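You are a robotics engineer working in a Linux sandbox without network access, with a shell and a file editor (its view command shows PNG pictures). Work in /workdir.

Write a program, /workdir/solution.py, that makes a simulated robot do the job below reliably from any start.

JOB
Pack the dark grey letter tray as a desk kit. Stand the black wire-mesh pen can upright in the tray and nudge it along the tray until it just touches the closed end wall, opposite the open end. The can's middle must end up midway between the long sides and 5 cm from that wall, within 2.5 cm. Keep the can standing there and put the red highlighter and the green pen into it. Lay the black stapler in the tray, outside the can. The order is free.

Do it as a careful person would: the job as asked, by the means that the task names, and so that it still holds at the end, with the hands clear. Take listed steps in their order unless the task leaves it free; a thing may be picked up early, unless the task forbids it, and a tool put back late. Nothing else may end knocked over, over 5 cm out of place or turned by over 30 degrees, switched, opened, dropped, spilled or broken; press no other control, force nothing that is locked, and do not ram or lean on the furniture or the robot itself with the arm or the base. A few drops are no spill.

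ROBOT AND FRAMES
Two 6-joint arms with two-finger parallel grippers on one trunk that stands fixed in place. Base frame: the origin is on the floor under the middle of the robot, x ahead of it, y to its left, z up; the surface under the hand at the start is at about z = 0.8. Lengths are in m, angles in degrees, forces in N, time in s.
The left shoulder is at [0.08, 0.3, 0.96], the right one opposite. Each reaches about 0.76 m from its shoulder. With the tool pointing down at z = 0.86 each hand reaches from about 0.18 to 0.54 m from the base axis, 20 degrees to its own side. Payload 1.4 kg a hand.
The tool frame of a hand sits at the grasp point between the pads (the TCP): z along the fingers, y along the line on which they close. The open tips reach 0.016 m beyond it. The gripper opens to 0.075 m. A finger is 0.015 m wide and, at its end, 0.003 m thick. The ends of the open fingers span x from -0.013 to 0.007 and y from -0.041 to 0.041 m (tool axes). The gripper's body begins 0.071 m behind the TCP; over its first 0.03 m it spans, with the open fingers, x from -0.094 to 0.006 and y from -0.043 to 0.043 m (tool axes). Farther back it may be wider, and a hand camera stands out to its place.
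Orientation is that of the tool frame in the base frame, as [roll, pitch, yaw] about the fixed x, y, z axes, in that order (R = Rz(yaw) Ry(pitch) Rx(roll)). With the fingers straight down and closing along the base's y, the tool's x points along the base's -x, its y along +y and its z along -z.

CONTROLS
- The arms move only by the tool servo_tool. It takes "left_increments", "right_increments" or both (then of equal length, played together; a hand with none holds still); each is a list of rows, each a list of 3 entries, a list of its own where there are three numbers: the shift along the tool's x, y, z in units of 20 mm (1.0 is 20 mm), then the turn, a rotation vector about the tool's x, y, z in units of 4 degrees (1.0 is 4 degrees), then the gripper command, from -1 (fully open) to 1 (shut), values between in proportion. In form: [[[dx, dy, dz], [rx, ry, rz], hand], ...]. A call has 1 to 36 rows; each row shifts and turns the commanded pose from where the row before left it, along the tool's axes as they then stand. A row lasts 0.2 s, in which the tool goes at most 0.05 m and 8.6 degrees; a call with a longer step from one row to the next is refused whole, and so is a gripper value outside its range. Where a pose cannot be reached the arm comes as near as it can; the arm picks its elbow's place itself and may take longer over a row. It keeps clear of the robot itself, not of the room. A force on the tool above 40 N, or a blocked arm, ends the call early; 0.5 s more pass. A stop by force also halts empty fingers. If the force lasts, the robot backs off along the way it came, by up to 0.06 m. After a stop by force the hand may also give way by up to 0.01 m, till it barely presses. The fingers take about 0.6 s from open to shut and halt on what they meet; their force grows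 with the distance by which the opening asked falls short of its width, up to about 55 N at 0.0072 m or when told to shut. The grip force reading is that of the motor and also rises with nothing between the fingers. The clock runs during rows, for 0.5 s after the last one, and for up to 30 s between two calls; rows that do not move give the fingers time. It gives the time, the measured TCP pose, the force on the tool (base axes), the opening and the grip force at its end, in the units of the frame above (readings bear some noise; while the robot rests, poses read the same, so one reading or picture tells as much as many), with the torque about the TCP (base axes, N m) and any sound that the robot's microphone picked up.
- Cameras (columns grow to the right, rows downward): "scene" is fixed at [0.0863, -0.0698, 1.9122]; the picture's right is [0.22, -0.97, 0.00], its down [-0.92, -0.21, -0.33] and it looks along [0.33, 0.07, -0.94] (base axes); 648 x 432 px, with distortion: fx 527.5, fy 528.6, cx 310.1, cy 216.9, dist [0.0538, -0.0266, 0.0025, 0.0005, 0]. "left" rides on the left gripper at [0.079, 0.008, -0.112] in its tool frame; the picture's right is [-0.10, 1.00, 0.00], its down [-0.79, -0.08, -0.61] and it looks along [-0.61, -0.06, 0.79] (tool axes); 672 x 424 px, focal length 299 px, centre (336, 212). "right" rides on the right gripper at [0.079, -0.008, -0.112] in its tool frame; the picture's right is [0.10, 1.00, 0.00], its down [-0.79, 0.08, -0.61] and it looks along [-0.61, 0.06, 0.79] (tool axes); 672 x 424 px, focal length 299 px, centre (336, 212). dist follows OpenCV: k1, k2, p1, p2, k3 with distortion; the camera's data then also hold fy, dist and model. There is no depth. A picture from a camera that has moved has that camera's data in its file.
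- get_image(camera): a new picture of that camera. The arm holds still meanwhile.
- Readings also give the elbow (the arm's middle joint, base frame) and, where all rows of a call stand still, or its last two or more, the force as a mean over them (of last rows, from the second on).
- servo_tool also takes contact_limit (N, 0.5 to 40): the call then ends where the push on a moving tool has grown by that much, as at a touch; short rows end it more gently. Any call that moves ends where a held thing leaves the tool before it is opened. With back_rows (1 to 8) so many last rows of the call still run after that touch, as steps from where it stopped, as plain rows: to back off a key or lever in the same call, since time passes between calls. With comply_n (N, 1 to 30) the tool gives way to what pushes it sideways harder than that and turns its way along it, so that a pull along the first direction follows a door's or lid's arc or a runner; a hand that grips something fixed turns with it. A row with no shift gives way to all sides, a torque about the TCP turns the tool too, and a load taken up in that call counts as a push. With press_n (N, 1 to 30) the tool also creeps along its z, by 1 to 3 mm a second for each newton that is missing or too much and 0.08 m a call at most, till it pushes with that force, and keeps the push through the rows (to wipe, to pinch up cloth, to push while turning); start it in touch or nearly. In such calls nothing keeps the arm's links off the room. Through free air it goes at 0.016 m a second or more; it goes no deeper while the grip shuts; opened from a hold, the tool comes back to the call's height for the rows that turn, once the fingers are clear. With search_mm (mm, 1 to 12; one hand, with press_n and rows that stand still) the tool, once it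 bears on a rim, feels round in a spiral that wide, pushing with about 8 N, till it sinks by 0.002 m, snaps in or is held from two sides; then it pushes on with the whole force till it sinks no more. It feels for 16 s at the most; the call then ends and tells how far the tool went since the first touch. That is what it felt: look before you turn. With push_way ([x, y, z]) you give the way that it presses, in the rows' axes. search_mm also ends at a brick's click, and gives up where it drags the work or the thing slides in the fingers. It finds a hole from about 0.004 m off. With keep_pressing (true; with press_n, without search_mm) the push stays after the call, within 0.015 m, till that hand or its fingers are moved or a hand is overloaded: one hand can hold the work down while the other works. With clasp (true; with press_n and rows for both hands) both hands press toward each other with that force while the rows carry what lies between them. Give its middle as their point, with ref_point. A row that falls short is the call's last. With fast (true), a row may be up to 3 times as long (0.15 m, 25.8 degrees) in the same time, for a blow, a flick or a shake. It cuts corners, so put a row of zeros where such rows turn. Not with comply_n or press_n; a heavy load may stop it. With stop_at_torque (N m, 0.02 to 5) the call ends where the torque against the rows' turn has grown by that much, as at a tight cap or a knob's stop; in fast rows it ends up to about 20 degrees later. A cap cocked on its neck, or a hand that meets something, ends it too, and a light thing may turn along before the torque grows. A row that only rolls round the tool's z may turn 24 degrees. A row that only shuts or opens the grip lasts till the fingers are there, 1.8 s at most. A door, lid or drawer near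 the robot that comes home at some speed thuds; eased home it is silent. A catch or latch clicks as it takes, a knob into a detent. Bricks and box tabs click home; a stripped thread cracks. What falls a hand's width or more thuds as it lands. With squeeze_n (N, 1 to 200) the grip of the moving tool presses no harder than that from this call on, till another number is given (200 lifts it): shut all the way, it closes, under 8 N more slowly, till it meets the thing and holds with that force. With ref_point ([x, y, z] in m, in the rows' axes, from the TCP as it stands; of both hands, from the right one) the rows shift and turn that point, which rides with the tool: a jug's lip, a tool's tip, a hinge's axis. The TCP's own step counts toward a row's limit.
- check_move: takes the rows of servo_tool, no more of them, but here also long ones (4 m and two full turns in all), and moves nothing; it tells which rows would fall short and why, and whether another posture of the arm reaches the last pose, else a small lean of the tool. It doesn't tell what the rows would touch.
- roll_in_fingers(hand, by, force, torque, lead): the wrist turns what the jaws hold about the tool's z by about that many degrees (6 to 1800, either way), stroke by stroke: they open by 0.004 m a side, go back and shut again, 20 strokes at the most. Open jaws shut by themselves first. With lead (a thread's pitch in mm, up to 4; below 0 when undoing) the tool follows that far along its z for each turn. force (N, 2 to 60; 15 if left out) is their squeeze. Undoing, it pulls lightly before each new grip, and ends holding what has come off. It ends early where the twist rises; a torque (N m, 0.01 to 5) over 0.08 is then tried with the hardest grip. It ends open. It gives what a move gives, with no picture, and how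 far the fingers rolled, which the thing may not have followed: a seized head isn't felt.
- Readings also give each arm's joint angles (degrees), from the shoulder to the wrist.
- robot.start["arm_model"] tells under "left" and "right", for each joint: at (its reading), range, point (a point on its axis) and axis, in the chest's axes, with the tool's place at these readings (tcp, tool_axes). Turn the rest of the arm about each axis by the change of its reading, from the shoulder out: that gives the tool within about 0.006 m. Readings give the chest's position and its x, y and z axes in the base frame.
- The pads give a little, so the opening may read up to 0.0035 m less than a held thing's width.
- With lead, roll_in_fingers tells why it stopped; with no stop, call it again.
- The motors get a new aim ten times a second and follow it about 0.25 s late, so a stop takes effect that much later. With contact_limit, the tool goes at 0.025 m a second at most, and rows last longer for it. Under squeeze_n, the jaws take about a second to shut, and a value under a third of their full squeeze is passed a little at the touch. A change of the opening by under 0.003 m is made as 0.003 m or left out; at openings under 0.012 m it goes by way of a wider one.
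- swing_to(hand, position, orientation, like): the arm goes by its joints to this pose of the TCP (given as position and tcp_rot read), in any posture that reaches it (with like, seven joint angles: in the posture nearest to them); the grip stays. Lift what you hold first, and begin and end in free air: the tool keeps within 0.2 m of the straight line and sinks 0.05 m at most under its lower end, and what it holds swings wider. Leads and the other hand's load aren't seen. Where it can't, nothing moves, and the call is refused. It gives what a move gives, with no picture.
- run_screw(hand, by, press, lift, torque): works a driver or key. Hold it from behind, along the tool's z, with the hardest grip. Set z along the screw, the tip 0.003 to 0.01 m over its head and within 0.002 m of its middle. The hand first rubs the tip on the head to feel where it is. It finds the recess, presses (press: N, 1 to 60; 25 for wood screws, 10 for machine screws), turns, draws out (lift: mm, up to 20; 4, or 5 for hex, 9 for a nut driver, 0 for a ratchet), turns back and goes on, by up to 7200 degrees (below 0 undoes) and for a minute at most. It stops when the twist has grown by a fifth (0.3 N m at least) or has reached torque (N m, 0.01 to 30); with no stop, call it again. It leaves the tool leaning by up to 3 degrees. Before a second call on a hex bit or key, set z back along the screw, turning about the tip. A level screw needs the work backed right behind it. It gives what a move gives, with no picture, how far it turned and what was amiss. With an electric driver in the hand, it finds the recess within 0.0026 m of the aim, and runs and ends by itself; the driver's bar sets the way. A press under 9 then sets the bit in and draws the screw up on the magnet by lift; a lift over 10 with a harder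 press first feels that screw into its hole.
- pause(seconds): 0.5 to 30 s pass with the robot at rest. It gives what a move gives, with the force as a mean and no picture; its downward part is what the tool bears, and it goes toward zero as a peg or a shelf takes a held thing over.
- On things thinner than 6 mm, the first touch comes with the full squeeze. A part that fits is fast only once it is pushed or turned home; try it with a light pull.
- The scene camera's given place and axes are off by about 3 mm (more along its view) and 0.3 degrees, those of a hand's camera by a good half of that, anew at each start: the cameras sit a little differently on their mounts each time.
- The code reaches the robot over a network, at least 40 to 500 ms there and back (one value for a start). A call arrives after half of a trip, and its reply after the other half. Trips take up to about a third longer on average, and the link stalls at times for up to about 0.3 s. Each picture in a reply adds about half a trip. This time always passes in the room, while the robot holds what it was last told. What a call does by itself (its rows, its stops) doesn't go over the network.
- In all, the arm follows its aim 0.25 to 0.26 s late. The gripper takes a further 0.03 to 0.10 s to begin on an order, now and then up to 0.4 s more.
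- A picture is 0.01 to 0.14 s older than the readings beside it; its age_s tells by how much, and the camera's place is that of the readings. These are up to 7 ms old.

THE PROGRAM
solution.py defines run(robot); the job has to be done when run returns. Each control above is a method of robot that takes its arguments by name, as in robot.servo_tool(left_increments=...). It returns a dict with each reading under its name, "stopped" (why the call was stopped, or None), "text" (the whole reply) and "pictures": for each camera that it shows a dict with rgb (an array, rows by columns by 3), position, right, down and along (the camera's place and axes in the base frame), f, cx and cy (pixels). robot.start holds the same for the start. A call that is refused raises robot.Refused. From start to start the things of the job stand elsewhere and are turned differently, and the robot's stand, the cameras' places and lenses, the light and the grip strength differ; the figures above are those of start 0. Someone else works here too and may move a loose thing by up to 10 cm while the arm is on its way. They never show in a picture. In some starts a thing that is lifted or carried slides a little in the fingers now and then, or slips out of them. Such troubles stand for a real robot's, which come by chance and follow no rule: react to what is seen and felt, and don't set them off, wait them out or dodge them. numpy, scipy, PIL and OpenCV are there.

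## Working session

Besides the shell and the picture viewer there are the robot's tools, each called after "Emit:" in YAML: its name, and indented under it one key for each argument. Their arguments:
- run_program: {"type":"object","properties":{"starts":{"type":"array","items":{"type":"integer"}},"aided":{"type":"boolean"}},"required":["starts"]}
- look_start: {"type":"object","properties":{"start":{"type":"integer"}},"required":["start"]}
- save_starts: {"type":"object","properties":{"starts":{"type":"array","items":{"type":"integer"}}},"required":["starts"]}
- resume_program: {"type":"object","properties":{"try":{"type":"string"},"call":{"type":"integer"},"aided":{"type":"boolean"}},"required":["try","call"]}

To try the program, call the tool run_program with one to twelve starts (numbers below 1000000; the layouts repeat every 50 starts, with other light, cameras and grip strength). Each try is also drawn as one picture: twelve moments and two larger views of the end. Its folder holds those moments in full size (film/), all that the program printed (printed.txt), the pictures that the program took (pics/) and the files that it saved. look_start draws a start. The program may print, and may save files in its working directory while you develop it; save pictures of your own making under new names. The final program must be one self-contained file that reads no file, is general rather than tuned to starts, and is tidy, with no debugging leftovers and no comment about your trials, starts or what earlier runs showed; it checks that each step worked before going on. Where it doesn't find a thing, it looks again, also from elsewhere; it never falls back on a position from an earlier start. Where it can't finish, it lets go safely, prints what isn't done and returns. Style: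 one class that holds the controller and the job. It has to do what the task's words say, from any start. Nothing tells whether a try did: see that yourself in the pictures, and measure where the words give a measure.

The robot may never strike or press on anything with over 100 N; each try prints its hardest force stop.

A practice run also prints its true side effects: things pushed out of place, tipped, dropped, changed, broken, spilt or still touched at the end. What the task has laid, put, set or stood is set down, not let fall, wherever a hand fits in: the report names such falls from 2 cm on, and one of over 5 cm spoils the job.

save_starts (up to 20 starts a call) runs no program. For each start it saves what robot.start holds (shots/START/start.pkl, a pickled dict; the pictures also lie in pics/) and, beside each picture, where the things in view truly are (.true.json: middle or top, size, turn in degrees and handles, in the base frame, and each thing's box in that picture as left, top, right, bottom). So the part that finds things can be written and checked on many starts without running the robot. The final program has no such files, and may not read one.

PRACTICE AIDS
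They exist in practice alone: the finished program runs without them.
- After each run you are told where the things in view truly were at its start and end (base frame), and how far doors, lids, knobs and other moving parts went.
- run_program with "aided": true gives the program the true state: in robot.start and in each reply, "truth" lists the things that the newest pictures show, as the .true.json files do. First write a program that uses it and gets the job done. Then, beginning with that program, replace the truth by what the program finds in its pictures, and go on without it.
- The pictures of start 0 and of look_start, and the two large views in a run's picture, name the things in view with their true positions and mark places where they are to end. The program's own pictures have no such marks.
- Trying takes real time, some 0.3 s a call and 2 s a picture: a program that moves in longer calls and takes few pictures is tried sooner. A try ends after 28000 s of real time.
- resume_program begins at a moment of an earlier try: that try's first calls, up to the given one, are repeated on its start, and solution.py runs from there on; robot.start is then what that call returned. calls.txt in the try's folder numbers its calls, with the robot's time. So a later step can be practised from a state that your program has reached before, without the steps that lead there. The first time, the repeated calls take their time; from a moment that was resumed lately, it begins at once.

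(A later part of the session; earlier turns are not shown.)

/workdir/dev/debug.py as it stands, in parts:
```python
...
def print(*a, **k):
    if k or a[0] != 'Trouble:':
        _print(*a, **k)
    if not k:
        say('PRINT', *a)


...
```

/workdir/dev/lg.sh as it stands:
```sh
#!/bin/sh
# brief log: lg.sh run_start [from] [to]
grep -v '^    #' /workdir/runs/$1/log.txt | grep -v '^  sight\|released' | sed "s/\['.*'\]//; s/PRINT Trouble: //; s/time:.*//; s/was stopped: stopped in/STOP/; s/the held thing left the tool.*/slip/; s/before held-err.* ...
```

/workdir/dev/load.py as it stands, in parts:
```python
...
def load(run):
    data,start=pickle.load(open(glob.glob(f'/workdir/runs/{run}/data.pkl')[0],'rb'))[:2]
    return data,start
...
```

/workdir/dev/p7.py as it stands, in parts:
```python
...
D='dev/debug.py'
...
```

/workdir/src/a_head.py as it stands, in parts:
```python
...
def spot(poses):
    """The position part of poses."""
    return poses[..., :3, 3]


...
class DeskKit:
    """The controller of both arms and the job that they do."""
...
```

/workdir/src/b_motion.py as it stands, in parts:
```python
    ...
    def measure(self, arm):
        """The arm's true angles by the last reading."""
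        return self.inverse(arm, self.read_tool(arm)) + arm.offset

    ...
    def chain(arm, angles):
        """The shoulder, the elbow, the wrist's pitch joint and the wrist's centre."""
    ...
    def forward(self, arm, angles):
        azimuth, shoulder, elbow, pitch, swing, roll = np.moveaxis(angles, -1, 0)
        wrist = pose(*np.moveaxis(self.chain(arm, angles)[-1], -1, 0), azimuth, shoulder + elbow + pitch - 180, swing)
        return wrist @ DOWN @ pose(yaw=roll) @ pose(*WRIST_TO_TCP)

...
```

```bash
cd /workdir && export OMP_NUM_THREADS=1 OPENBLAS_NUM_THREADS=1 && cat > dev/q3.py <<'E'
import sys;sys.path.insert(0,'dev')
from load import *
runs=[f.split('ref_')[1][:-4] for f in sorted(glob.glob('v/rp/ref_*'))]
rows=[]
for r in runs:
    A=pickle.load(open('v/rp/new_%s.pkl'%r,'rb'))
    data,start=load(r);s=DeskKit(Record(start=start));D={d['call']:d for d in data if d['tag']=='sight'}
    for c,a in A.items():
        d=D[c];k=int(a['cam']=='right');arm=s.arms[k];s.reading=d['reading']
        ang=s.measure(arm);ld=d['arms'][k]['load']
        rows.append(dict(run=r,call=c,arm=k,ang=ang,off=a['offset'],load=ld and ld['name'],where=a['where'],jump=(spot(a['after'][0])-spot(a['before'][0]))*1e3,ch=s.chain(arm,ang)-arm.root,tcp=spot(s.forward(arm,ang))-arm.root,fits=a['fits']))
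pickle.dump(rows,open('v/rows.pkl','wb'))
E
python3 dev/q3.py; cat > dev/q4.py <<'E'
import pickle,numpy as np
from numpy.linalg import norm
np.set_printoptions(suppress=True,linewidth=200,precision=2)
rows=pickle.load(open('v/rows.pkl','rb'))
def feat(r):
    h=lambda p:norm(p[:2])
    e,w,c=[h(r['ch'][i]) for i in(1,2,3)];t=h(r['tcp'])
    a=np.radians(r['ang'])
    return np.array([np.sin(a[1]),np.sin(a[1]+a[2]-0.24),np.sin(a[1]+a[2]+a[3]),np.sin(a[4]),np.sin(a[5]),np.cos(a[5]),(r['load']=='stapler')*t/0.6,(r['load']=='can')*t/0.6])
X,Y,Z=[],[],[];last={}
for r in rows:
    k=r['run'],r['arm']
    if k in last and 'descend' not in r['where']:
        X.append(feat(r)-feat(last[k]));Y.append(r['off']-last[k]['off']);az=np.radians(r['ang'][0]);j=r['jump']
        Z.append([j[0]*np.cos(az)+j[1]*np.sin(az),-j[0]*np.sin(az)+j[1]*np.cos(az),j[2]])
    last[k]=r
X,Y,Z=map(np.array,(X,Y,Z))
for n,W in(('offsets',Y),('jump rad/tan/z',Z)):
    B=np.linalg.lstsq(X,W,rcond=None)[0];res=W-X@B
    se=np.sqrt(np.diag(np.linalg.inv(X.T@X)))[:,None]*res.std(0)
    print(n,len(X),'\n',np.hstack([B,B/se]),'\nrms',W.std(0),res.std(0))
O=np.array([r['off'] for r in rows]);print(O.mean(0),O.std(0))
E
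python3 dev/q4.py
```

```text
offsets 781 
 [[-0.1   0.48  0.09 -0.12  0.2   0.15 -2.03  9.28  1.76 -1.5   2.62  2.09]
 [ 0.44 -0.75 -0.25  0.49 -0.52  0.23  1.87 -3.1  -0.97  1.37 -1.48  0.68]
 [-0.13  0.1  -0.07  0.45 -0.03 -0.19 -3.61  2.94 -1.78  8.5  -0.57 -3.87]
 [-0.14 -0.07  0.04 -0.03 -0.03  0.06 -4.15 -1.97  1.16 -0.49 -0.67  1.29]
 [ 0.02 -0.02  0.02 -0.13 -0.09 -0.07  0.93 -0.82  0.95 -4.74 -3.21 -2.62]
 [ 0.   -0.09 -0.07  0.19 -0.04  0.07  0.02 -2.66 -2.12  4.   -0.81  1.47]
 [ 0.07  0.06  0.11 -0.04 -0.11  0.    1.41  1.25  2.03 -0.5  -1.48  0.07]
 [-0.01 -0.1  -0.01  0.12 -0.06 -0.27 -0.23 -2.24 -0.25  1.79 -0.88 -4.43]] 
rms [0.39 0.42 0.41 0.64 0.57 0.56] [0.38 0.39 0.41 0.58 0.56 0.55]
jump rad/tan/z 781 
 [[ 0.82 -0.15 -4.31  2.55 -0.34 -9.95]
 [-0.87  2.6   4.87 -0.58  1.24  2.4 ]
 [-0.64 -1.22 -1.26 -2.9  -3.97 -4.22]
 [-0.04 -1.23  0.28 -0.16 -3.99  0.92]
 [ 0.26 -0.    0.21  2.22 -0.01  1.37]
 [-0.57  0.05  1.26 -2.76  0.17  4.57]
 [-0.27  0.29 -1.27 -0.83  0.65 -2.92]
 [-0.56 -0.64  0.99 -2.04 -1.66  2.66]] 
rms [2.5  3.45 3.64] [2.43 3.38 3.27]
[ 0.08 -0.29  0.32  0.02  0.09 -0.32] [0.61 0.85 1.1  2.25 1.34 2.6 ]
```

```bash
cd /workdir && export OMP_NUM_THREADS=1 OPENBLAS_NUM_THREADS=1 && cat > dev/q5.py <<'E'
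import sys;sys.path.insert(0,'dev')
from load import *
runs=[f.split('ref_')[1][:-4] for f in sorted(glob.glob('v/rp/ref_*'))]
rows=[]
for r in runs:
    data,start,moves=pickle.load(open('runs/%s/data.pkl'%r,'rb'));s=DeskKit(Record(start=start));prev={}
    for m in moves:
        arm=s.arms[m['arm']=='right'];p=prev.get(m['arm']);prev[m['arm']]=m
        if p is None: continue
        e=spot(s.forward(arm,m['got']))-spot(s.forward(arm,m['want']))
        rows.append(dict(run=r,call=m['call'],tag=m['tag'],load=m['load'] and m['load']['name'],e=e,got=m['got'],want=m['want'],aim=m['aim'],lag=m['lag'],slack=m['slack'],prev=p['got'],reach=norm((spot(s.forward(arm,m['got']))-arm.root)[:2]),ch=s.chain(arm,m['got'])-arm.root))
pickle.dump(rows,open('v/moves.pkl','wb'))
E
python3 dev/q5.py; cat > dev/q6.py <<'E'
import pickle,numpy as np
np.set_printoptions(suppress=True,linewidth=200,precision=2)
rows=pickle.load(open('v/moves.pkl','rb'))
for kind in('travel','withdraw<pick','withdraw<release','descend'):
  for ld in(None,'can','stapler','pen','highlighter'):
    R=[r for r in rows if r['tag'].startswith(kind) and r['load']==ld and 'park' not in r['tag']]
    if not R: continue
    z=np.array([r['e'][2] for r in R])*1e3;d=np.array([r['got']-r['want'] for r in R])
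    print(kind,ld,len(R),'z mean %.1f sd %.1f min %.0f'%(z.mean(),z.std(),z.min()),d.mean(0),d.std(0))
for r in rows:
    if r['load']=='stapler' and r['tag'].startswith('travel') and 'show' in r['tag']: print(r['run'],r['call'],(r['e']*1e3).round(),'reach %.2f'%r['reach'],r['prev'][1:4].round(),r['got'][1:4].round(),(r['got']-r['want'])[1:4],r['lag'][1:4],r['slack'][1:4])
E
python3 dev/q6.py
```

```text
travel None 919 z mean -0.7 sd 2.1 min -12 [ 0.02  0.05  0.05 -0.03 -0.02 -0.01] [0.18 0.39 0.68 0.49 0.28 0.26]
travel can 105 z mean -1.9 sd 3.9 min -12 [-0.    0.08  0.09  0.16 -0.   -0.01] [0.11 0.51 0.86 0.66 0.32 0.27]
travel stapler 83 z mean -6.5 sd 4.8 min -20 [-0.    0.31  0.4   0.47 -0.   -0.02] [0.12 0.66 1.23 0.88 0.35 0.24]
travel pen 63 z mean -1.2 sd 3.4 min -12 [ 0.01  0.04  0.1  -0.01  0.02 -0.  ] [0.13 0.4  0.63 0.39 0.31 0.3 ]
travel highlighter 103 z mean -1.8 sd 3.2 min -11 [-0.01  0.06  0.14  0.06  0.02 -0.01] [0.14 0.34 0.72 0.54 0.3  0.34]
withdraw<pick can 43 z mean -9.4 sd 3.7 min -20 [ 0.02  0.45  0.34  0.88 -0.02 -0.05] [0.12 0.47 0.91 0.83 0.21 0.18]
withdraw<pick stapler 41 z mean -7.7 sd 5.1 min -25 [-0.01  0.55  0.52  0.52  0.12  0.02] [0.12 0.36 0.36 0.72 0.48 0.24]
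withdraw<pick pen 41 z mean 1.3 sd 1.9 min -2 [-0.01 -0.07 -0.12  0.27 -0.03 -0.03] [0.17 0.29 0.55 0.47 0.35 0.25]
withdraw<pick highlighter 61 z mean 0.9 sd 1.8 min -2 [-0.02 -0.05 -0.12  0.18  0.    0.01] [0.16 0.42 0.73 0.51 0.38 0.24]
withdraw<release None 165 z mean 5.3 sd 5.9 min -6 [ 0.   -0.33  0.01 -0.7  -0.01 -0.  ] [0.13 0.55 0.96 0.85 0.32 0.18]
descend None 485 z mean -0.3 sd 2.8 min -12 [-0.   -0.    0.08 -0.07 -0.01  0.  ] [0.12 0.39 0.75 0.51 0.18 0.2 ]
descend can 86 z mean -0.2 sd 3.7 min -17 [ 0.   -0.02  0.07 -0.04  0.01  0.02] [0.09 0.56 0.94 0.63 0.18 0.13]
descend stapler 81 z mean -1.0 sd 3.3 min -10 [-0.    0.04  0.08  0.04  0.02  0.01] [0.1  0.55 1.05 0.71 0.17 0.17]
descend pen 62 z mean -0.3 sd 2.6 min -10 [-0.01  0.   -0.02  0.09 -0.04  0.  ] [0.1  0.24 0.49 0.54 0.24 0.2 ]
descend highlighter 102 z mean -0.4 sd 2.0 min -8 [ 0.01 -0.03  0.07  0.02 -0.06  0.01] [0.11 0.26 0.46 0.39 0.21 0.16]
018_start14 96 [-4.  1. -8.] reach 0.54 [  8. 107.  50.] [44. 47. 58.] [0.03 1.24 0.14] [-0.33 -0.28 -0.21] [ 1. -1.  1.]
018_start18 141 [-4. -1. -9.] reach 0.56 [ 16. 100.  64.] [54. 40. 59.] [0.62 0.24 0.67] [-0.16 -0.44  0.23] [ 1. -1. -1.]
018_start19 96 [-2.  0. -7.] reach 0.47 [ -3. 119.  53.] [48. 41. 79.] [0.81 0.1  0.47] [-0.28 -0.15 -0.32] [ 1. -1.  1.]
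018_start21 98 [ -8.  -0. -16.] reach 0.66 [21. 98. 78.] [63. 32. 36.] [0.15 1.65 0.92] [-0.28 -0.12  0.1 ] [ 1. -1. -1.]
018_start22 134 [-5.  1. -8.] reach 0.56 [21. 94. 71.] [53. 38. 60.] [-0.1   1.38  0.32] [-0.25 -0.34  0.23] [ 1. -1. -1.]
018_start5 190 [ -6.   1. -16.] reach 0.61 [ 11. 108.  55.] [58. 37. 46.] [0.52 1.59 0.33] [-0.31 -0.18 -0.24] [ 1. -1. -1.]
018_start52 126 [-2.  3. -7.] reach 0.49 [32. 76. 73.] [44. 49. 81.] [ 1.15 -0.86  1.44] [-0.31 -0.45  0.22] [ 1. -1.  1.]
018_start52 160 [ -6.  -1. -18.] reach 0.67 [41. 70. 60.] [62. 31. 31.] [0.67 0.71 1.62] [-0.56 -0.38 -0.24] [ 1. -1. -1.]
018_start52 194 [-4.  1. -9.] reach 0.66 [40. 78. 12.] [56. 37. 30.] [0.35 0.07 1.52] [-0.77 -1.17 -1.  ] [ 1. -1.  1.]
018_start54 127 [ -7.   1. -20.] reach 0.69 [ -2. 130.   7.] [59. 47. 13.] [0.4  1.35 1.43] [-0.27 -0.48 -0.26] [ 1.  -1.   0.7]
018_start56 62 [ -5.   5. -14.] reach 0.65 [ 15. 107.  22.] [64. 30. 41.] [0.7  0.37 1.4 ] [-0.35 -0.48 -0.5 ] [ 1. -1.  1.]
018_start57 96 [-2.  3. -8.] reach 0.50 [  8. 108.  66.] [54. 24. 82.] [ 2.14 -2.41  2.11] [-0.2  -0.19 -0.18] [ 1. -1.  1.]
018_start60 98 [-4. -0. -9.] reach 0.51 [  2. 113.  68.] [45. 47. 64.] [0.6  0.53 0.47] [-0.28 -0.26 -0.07] [ 1. -1. -1.]
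018_start63 141 [-2.  2. -7.] reach 0.46 [  1. 116.  47.] [39. 38. 82.] [0.27 0.95 0.33] [-0.15 -0.29 -0.22] [ 1. -1.  1.]
018_start63 176 [ -5.   1. -17.] reach 0.67 [ 18. 110.   4.] [63. 31. 33.] [ 1.85 -1.64  2.65] [-0.29 -0.44 -0.89] [ 1. -1.  1.]
022_start24 97 [ -3.   1. -10.] reach 0.55 [-20. 134.  45.] [49. 49. 54.] [ 1.05 -0.12  0.83] [-0.3  -0.09 -0.31] [ 1. -1.  1.]
022_start26 97 [ -5.   3. -12.] reach 0.61 [ -7. 127.  28.] [56. 36. 48.] [0.5  0.85 0.83] [-0.04 -0.41 -0.32] [ 1. -1.  1.]
022_start27 96 [-2. -0. -5.] reach 0.47 [ 11. 104.  73.] [53. 32. 84.] [ 1.27 -1.14  1.28] [-0.23 -0.13 -0.1 ] [ 1. -1.  1.]
022_start28 136 [-1. -3. -5.] reach 0.50 [47. 52. 67.] [53. 32. 77.] [-1.83  4.66 -2.41] [ 0.04 -1.69  0.32] [ 1. -1. -1.]
022_start29 137 [ -6.   2. -10.] reach 0.57 [19. 98. 74.] [45. 53. 46.] [ 0.72 -0.04  1.79] [-0.16 -0.47  0.36] [ 1. -1. -1.]
022_start30 98 [-7.  1. -9.] reach 0.62 [21. 97. 67.] [62. 32. 47.] [-0.04  1.23  0.82] [-0.28 -0.1  -0.14] [ 1. -1. -1.]
022_start31 102 [-3.  0. -8.] reach 0.51 [  4. 113.  57.] [51. 37. 71.] [ 0.4   0.89 -0.  ] [-0.13 -0.36 -0.05] [ 1. -1.  1.]
022_start33 96 [-3. -0. -6.] reach 0.51 [ 15. 100.  57.] [49. 43. 69.] [ 0.76 -0.34  1.04] [-0.38 -0.34 -0.17] [ 1. -1.  1.]
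026_start25 142 [-3.  1. -3.] reach 0.51 [40. 63. 83.] [47. 48. 64.] [ 0.57 -0.52  1.19] [-0.33 -0.59  0.35] [ 1. -1. -1.]
026_start32 130 [ -3.   0. -18.] reach 0.68 [ -7. 132.  23.] [54. 44. 19.] [ 1.31 -0.66  2.25] [-0.2  -0.32 -0.26] [ 1. -1. -1.]
026_start34 96 [ -1.   2. -10.] reach 0.51 [-10. 125.  50.] [51. 36. 73.] [-0.12  2.31 -1.13] [-0.09 -0.37  0.  ] [ 1. -1.  1.]
026_start35 118 [-1. -0. -7.] reach 0.54 [ 13. 102.  60.] [48. 45. 60.] [0.67 0.1  0.15] [-0.57 -0.03 -0.16] [ 1. -1. -1.]
026_start36 138 [-1. -1. -4.] reach 0.52 [18. 94. 65.] [44. 49. 63.] [0.32 0.27 0.08] [-0.46 -0.4   0.17] [ 1. -1. -1.]
026_start37 120 [ 0.  1. -5.] reach 0.44 [  4. 113.  48.] [48. 43. 83.] [ 0.97 -0.48  0.25] [-0.25 -0.32 -0.21] [ 1. -1.  1.]
026_start38 110 [-3.  2. -4.] reach 0.54 [20. 94. 66.] [51. 45. 60.] [-0.03  0.69  0.08] [-0.49  0.   -0.31] [ 1. -1. -1.]
026_start39 97 [-4.  1. -9.] reach 0.54 [  1. 120.  31.] [51. 41. 61.] [0.56 0.56 0.62] [-0.3  -0.5  -0.32] [ 1. -1.  1.]
026_start74 103 [-1.  0. -7.] reach 0.50 [-13. 127.  51.] [50. 33. 78.] [ 0.57  0.49 -0.05] [-0.27 -0.08 -0.09] [ 1. -1.  1.]
026_start76 174 [-6.  1. -7.] reach 0.55 [38. 68. 59.] [55. 34. 65.] [-0.19  1.45  0.27] [-0.37 -0.5  -0.48] [ 1. -1.  1.]
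026_start77 96 [-3. -1. -8.] reach 0.54 [ 11. 106.  69.] [53. 45. 59.] [ 1.33 -1.09  1.43] [-0.39 -0.11  0.12] [ 1. -1. -1.]
026_start78 101 [ 0. -1. -1.] reach 0.50 [47. 51. 67.] [53. 33. 76.] [-0.15  0.63 -0.41] [-0.89 -0.07 -0.48] [ 1. -1. -1.]
028_start106 171 [ -3.  -4. -10.] reach 0.60 [34. 82. 31.] [36. 81.  5.] [0.4  0.17 1.47] [-0.62 -0.66 -0.81] [ 1. -1. -1.]
028_start106 209 [-2. -3. -8.] reach 0.69 [50. 60. 22.] [58. 35. 23.] [-0.08  0.78  0.79] [-0.9  -0.82 -1.69] [ 1. -1. -1.]
028_start113 144 [ -7.   5. -17.] reach 0.64 [-19. 139.  22.] [63. 34. 39.] [0.1  2.16 0.38] [ 0.   -0.16 -0.63] [ 1. -1.  1.]
028_start113 293 [-1. -2. -6.] reach 0.64 [42. 67. 32.] [67. 22. 46.] [ 1.59 -2.41  1.75] [-0.84  0.31 -1.36] [ 1. -1. -1.]
028_start126 97 [-2. -0. -2.] reach 0.53 [38. 68. 59.] [43. 54. 54.] [-0.5   1.19 -0.48] [-0.29 -1.34  0.21] [ 1. -1. -1.]
```

```bash
cd /workdir && cat > dev/q7.py <<'E'
import pickle,numpy as np
from numpy.linalg import norm
np.set_printoptions(suppress=True,linewidth=200,precision=2)
rows=pickle.load(open('v/moves.pkl','rb'))
for ld in(None,'can','stapler','highlighter'):
    R=[r for r in rows if (r['tag'].startswith('travel') or r['tag'].startswith('withdraw<pick')) and r['load']==ld and 'park' not in r['tag']]
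    lev=np.array([[r['reach']-norm(r['ch'][i][:2]) for i in range(3)] for r in R])
    y=np.array([(r['got']-r['want']-r['lag'])[1:4] for r in R])
    z=np.array([[r['reach'],(np.radians(r['got']-r['want']-r['lag'])[1:4]*l).sum()*1e3] for r,l in zip(R,lev)])
    print(ld,len(R),'mean',y.mean(0),'per lever',(y*lev).sum(0)/(lev**2).sum(0),'lev',lev.mean(0),'z by reach',[(a,round(z[(z[:,0]>a)&(z[:,0]<a+0.1),1].mean(),1)) for a in(0.2,0.3,0.4,0.5,0.6) if ((z[:,0]>a)&(z[:,0]<a+0.1)).any()])
E
python3 dev/q7.py; dev/lg.sh 028_start106 | sed -n 1,75p
```

```text
None 919 mean [ 0.08  0.09 -0.03] per lever [ 0.17  0.26 -0.72] lev [0.46 0.32 0.07] z by reach [(0.2, np.float64(0.4)), (0.3, np.float64(0.7)), (0.4, np.float64(0.9)), (0.5, np.float64(1.1)), (0.6, np.float64(1.3))]
can 148 mean [0.54 0.45 0.84] per lever [0.97 1.15 6.17] lev [0.57 0.39 0.14] z by reach [(0.2, np.float64(-0.3)), (0.3, np.float64(5.4)), (0.4, np.float64(6.6)), (0.5, np.float64(9.3)), (0.6, np.float64(12.6))]
stapler 124 mean [0.78 0.88 0.85] per lever [ 1.59  2.73 11.4 ] lev [0.49 0.32 0.08] z by reach [(0.2, np.float64(4.4)), (0.3, np.float64(6.8)), (0.4, np.float64(10.6)), (0.5, np.float64(13.7)), (0.6, np.float64(23.7))]
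highlighter 164 mean [0.12 0.24 0.06] per lever [0.25 0.66 0.79] lev [0.48 0.33 0.09] z by reach [(0.2, np.float64(1.3)), (0.3, np.float64(1.2)), (0.4, np.float64(2.3)), (0.5, np.float64(3.2)), (0.6, np.float64(4.0))]
SURVEY #5 tra 0.80/1.0[-3 2]+0 | can 0.46/1.0[-2 2] | sta 0.65/1.0[-4 -0]+1 | hig 0.58/1.0[-4 0]+0 | pen 0.62/1.0[-2 1]+1 [] can in tray [-219 232 -0] true [-219 232 0]
SURVEY #21 tra 0.80/1.0[-3 2]+0 | can 0.46/1.0[-2 2] | sta 0.65/1.0[-4 -0]+1 | hig 0.59/1.0[-4 0]+0 | pen 0.63/1.0[-2 1]+1 [] can in tray [-220 232 0] true [-219 232 0]
PLAN can right 4.0 stand None
  landed 0
  MOVED #35 pen pot [789 -258 849] by [10 -8 4] yaw 173.0 167.0 tilt 6
  load #37 can 0.18/0.5 change [-2 0 11] [ 3. -9.  4.]   [1 8 2] tilt 9/10
  load #43 can 0.15/0.5 change [8 -2 -6] [ 4. -8. -0.]   [-8 -6 4] tilt 16/17
  load #49 can 0.22/0.5 change [-2 3 3] [-6. 14. -8.]   [-25 -12 5] tilt 6/13
  load #55 can -0.03/0.4 change [-6 1 -4] [ 5. -7.  2.]   [-23 -10 7] tilt 12/28
  landed 11
  release can [720 93 865] yaw -179.0 tilt 26 foot 0.798
  MOVED #62 pen pot [720 93 865] by [21 -19 -12] yaw -179.0 139.0 tilt 0
SURVEY #70 tra 0.81/1.0[-3 2]+0 | can^ 0.73/1.0[1 -1] | sta 0.65/1.0[-5 -0]+1 | hig 0.59/1.0[-4 0]+0 | pen 0.63/1.0[-2 1]+1  can in tray [19 -0 4] true [24 1 4]
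PLAN can left 4.7 stand None
  landed 7
  MOVED #84 pen pot [740 74 853] by [10 1 2] yaw 139.0 150.0 tilt 3
  load #86 can -0.05/0.5 change [3 -2 6] [-7. -0. -3.]   [3 -6 5] tilt 4/4
  load #92 can 0.51/0.5 change [-0 2 0] [ 3. -1.  2.]   [0 -3 2] tilt 0/1
  landed 5
  release can [689 82 855] yaw 123.0 tilt 3 foot 0.803
  MOVED #99 pen pot [689 82 855] by [2 -1 -2] yaw 123.0 123.0 tilt 0
SURVEY #106 tra 0.81/1.0[-3 2]+0 | can^ 0.56/1.0[2 -0] | sta 0.65/1.0[-4 -0]+1 | hig 0.59/1.0[-4 0]+0 | pen 0.63/1.0[-2 1]+1  can in tray [62 23 4] true [67 25 4]
NUDGE from [62 23 4] l 3.8 w51 a0
  push [-20.  63.  44.  17. -18.  44.] [699 44 898]
  landed -2
  MOVED #121 pen pot [690 82 853] by [-10 18 0] yaw 123.0 122.0 tilt 0
  MOVED #122 pen pot [680 100 853] by [1 6 0] yaw 122.0 116.0 tilt 0
  pushed_to 8.0
  MOVED #123 pen pot [681 106 853] by [6 -1 0] yaw 116.0 121.0 tilt 0
SURVEY #130 tra 0.81/1.0[-3 2]+0 | can^ 0.68/0.8[4 -3] | sta 0.65/1.0[-4 -0]+1 | hig 0.59/1.0[-4 0]+0 | pen 0.62/1.0[-2 1]+1  can in tray [78 7 4] true [84 8 4]
NUDGE from [78 7 4] l 3.2 w51 a0
  push [-23.  62.  47.  14.   3.  44.] [704 67 895]
  landed 4
  MOVED #144 pen pot [688 105 853] by [-4 3 0] yaw 121.0 121.0 tilt 0
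  MOVED #145 pen pot [684 108 853] by [-23 21 0] yaw 121.0 122.0 tilt 0
  MOVED #146 pen pot [661 129 853] by [-4 7 2] yaw 122.0 126.0 tilt 3
  pushed_to -9.0
  MOVED #147 pen pot [657 136 855] by [-1 2 0] yaw 126.0 128.0 tilt 3
  MOVED #147 letter tray [759 60 804] by [-2 1 0] yaw 52.0 52.0 tilt None
  MOVED #148 pen pot [656 138 855] by [2 -2 -2] yaw 128.0 128.0 tilt 0
SURVEY #155 tra 0.81/1.0[-3 2]+1 | can^ 0.51/0.9[-1 3] | sta 0.65/1.0[-4 -0]+1 | hig 0.59/1.0[-4 0]+0 | pen 0.63/1.0[-2 1]+1  can in tray [125 -1 4] true [124 2 4]
PLAN stapler right 6.4 stand None
  landed -1
  load #169 stapler 0.69/1.0 change [0 0 -0] [0. 0. 0.]   [-2 3 -1] tilt 3/3
  MOVED #173 pen pot [658 136 853] by [2 2 0] yaw 128.0 128.0 tilt 0
  MOVED #173 letter tray [757 61 804] by [3 2 0] yaw 52.0 52.0 tilt None
  load #174 stapler 0.63/0.3 change [0 0 -0] [0. 0. 0.]   [-3 4 6] tilt 38/34
  MOVED #175 pen pot [660 138 853] by [-1 -2 0] yaw 128.0 128.0 tilt 0
the right hand does not see the tray where it was
  MOVED #177 pen pot [659 136 853] by [-12 -9 0] yaw 128.0 128.0 tilt 0
  MOVED #177 letter tray [759 62 804] by [-12 -10 0] yaw 52.0 52.0 tilt None
  landed 4
  release stapler [518 171 818] yaw 49.0 tilt 2 foot 0.8
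  MOVED #184 stapler [518 171 818] by [0 0 -2] yaw 49.0 49.0 tilt 0
SURVEY #192 tra 0.81/1.0[-4 1]+0 | can^ 0.54/0.9[0 5] | sta 0.76/1.0[-4 0]+1 | hig 0.58/1.0[-4 0]+1 | pen 0.62/1.0[-2 1]+1  can in tray [125 -3 4] true [125 2 4]
PLAN stapler right 4.8 stand None
  landed 1
  load #207 stapler 0.48/0.9 change [-0 0 0] [0. 0. 0.]   [-3 2 1] tilt 4/5
  load #212 stapler 0.60/0.4 change [-0 0 0] [0. 0. 0.]   [-4 7 -2] tilt 9/9
  landed -0
  release stapler [692 57 825] yaw 40.0 tilt 4 foot 0.804
  MOVED #219 stapler [692 57 825] by [1 1 -5] yaw 40.0 40.0 tilt 0
SURVEY #227 tra 0.81/1.0[-4 2]+0 | can^ 0.45/0.8[-2 1] | sta^ 0.69/0.5[3 -2]+0 | hig 0.58/1.0[-4 0]+0 | pen 0.62/1.0[-2 1]+1  can in tray [124 0 4] true [125 2 4]
PLAN highlighter right 3.2 stand [467 79 800]
  landed -3
  load #241 highlighter 0.81/0.8 change [-0 0 0] [-0.  0.  0.]   [0 2 -4] slope 0/4
  load #246 highlighter 0.63/0.9 change [-0 0 0] [-0.  0.  0.]   [-3 3 10] slope 0/5
  landed 1
  release highlighter [473 81 809] yaw -120.0 tilt 1 foot 0.8
SURVEY #262 tra 0.81/1.0[-4 1]+0 | can^ 0.52/1.0[-1 1] | sta^ 0.62/0.7[-0 -2]-1 | hig 0.62/1.0[-5 -2]+1 | pen 0.62/1.0[-2 1]+1  can in tray [123 0 4] true [125 2 4]
PLAN highlighter left 1.5 stand None
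  landed 3
  MOVED #275 highlighter [473 82 809] by [-2 0 0] yaw -120.0 -118.0 tilt 0
  load #276 highlighter 0.75/0.8 change [0 0 0] [0. 0. 0.]   [-8 -0 5] slope 1/4
  load #281 highlighter 0.62/1.0 change [0 0 0] [0. 0. 0.]   [-6 4 0] slope 87/69
```

```bash
cd /workdir && ls runs/027_start126/pics | grep png | tr '\n' ' '; sed -n 78,125p runs/027_start126/calls.txt | tr '\n' ';'; cat dev/mont.py
```

```text
000_left.png 000_right.png 000_scene.png 007_scene.png 008_scene.png 009_left.png 012_left.png 013_left.png 016_left.png 019_right.png 022_right.png 023_right.png 025_right.png 028_scene.png 031_right.png 033_right.png 036_scene.png 038_right.png 041_right.png 047_right.png 048_right.png 051_right.png 053_scene.png 054_right.png 056_right.png 058_right.png 068_scene.png 069_right.png 072_right.png 076_right.png 080_right.png 082_scene.png 084_right.png 086_right.png 099_scene.png 100_right.png 104_right.png 109_left.png 112_left.png 114_scene.png 116_left.png 118_left.png 124_left.png 126_left.png 128_scene.png 130_left.png 132_left.png 139_scene.png 140_right.png 143_right.png 147_right.png 149_right.png 151_scene.png 153_right.png 155_right.png 160_right.png 163_right.png 165_scene.png 167_right.png 169_right.png 177_scene.png 178_right.png 180_right.png 182_left.png 185_left.png 188_right.png 190_right.png 193_scene.png 195_right.png 197_right.png 202_right.png 204_right.png 207_scene.png 209_right.png 211_right.png 217_scene.png 218_right.png 220_right.png 78 220.2 s get_image;79 222.6 s get_image;80 232.1 s servo_tool;81 236.4 s servo_tool;82 236.9 s get_image;83 246.4 s servo_tool;84 251.8 s servo_tool;85 257.2 s servo_tool;86 257.6 s get_image;87 265.4 s servo_tool;88 265.8 s get_image;89 269.4 s servo_tool;90 269.8 s get_image;91 272.2 s servo_tool;92 272.6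 s get_image;93 276.3 s servo_tool;94 276.7 s get_image;95 280.4 s servo_tool;96 282.2 s servo_tool;97 284.5 s servo_tool;98 287.2 s servo_tool;99 288.0 s get_image;100 294.3 s servo_tool;101 294.7 s get_image;102 296.8 s servo_tool;103 297.2 s get_image;104 299.6 s servo_tool;105 299.9 s get_image;106 302.5 s servo_tool;107 302.9 s get_image;108 305.6 s servo_tool;109 307.5 s servo_tool;110 309.0 s servo_tool;111 311.7 s servo_tool;112 320.7 s servo_tool;113 321.1 s get_image;114 323.4 s get_image;115 332.6 s servo_tool;116 334.4 s servo_tool;117 334.8 s get_image;118 344.2 s servo_tool;119 348.3 s servo_tool;120 348.7 s get_image;121 354.6 s servo_tool;122 355.1 s get_image;123 358.4 s servo_tool;124 358.8 s get_image;125 360.9 s servo_tool;import sys,cv2,numpy as np
def mont(files,out,cols=2,scale=1.0,labels=None):
    ims=[]
    for i,f in enumerate(files):
        im=cv2.imread(f) if isinstance(f,str) else f
        im=cv2.resize(im,None,fx=scale,fy=scale,interpolation=cv2.INTER_AREA if scale<1 else cv2.INTER_CUBIC)
        l=labels[i] if labels else (f[-34:] if isinstance(f,str) else str(i))
        cv2.putText(im,l,(4,14),0,0.45,(0,255,255),1)
        ims.append(im)
    h=max(i.shape[0] for i in ims);w=max(i.shape[1] for i in ims)
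    rows=(len(ims)+cols-1)//cols
    M=np.zeros((rows*h,cols*w,3),np.uint8)
    for k,i in enumerate(ims):
        M[k//cols*h:k//cols*h+i.shape[0],k%cols*w:k%cols*w+i.shape[1]]=i
    cv2.imwrite(out,M)
if __name__=='__main__':
    mont(sys.argv[4:],sys.argv[1],int(sys.argv[2]),float(sys.argv[3]))
```

```bash
cd /workdir && P=runs/027_start126/pics; python3 dev/mont.py v/a.png 3 0.75 $P/116_left.png $P/118_left.png $P/124_left.png $P/126_left.png $P/128_scene.png $P/130_left.png $P/132_left.png $P/139_scene.png $P/143_right.png
```

```text
(no output)
```

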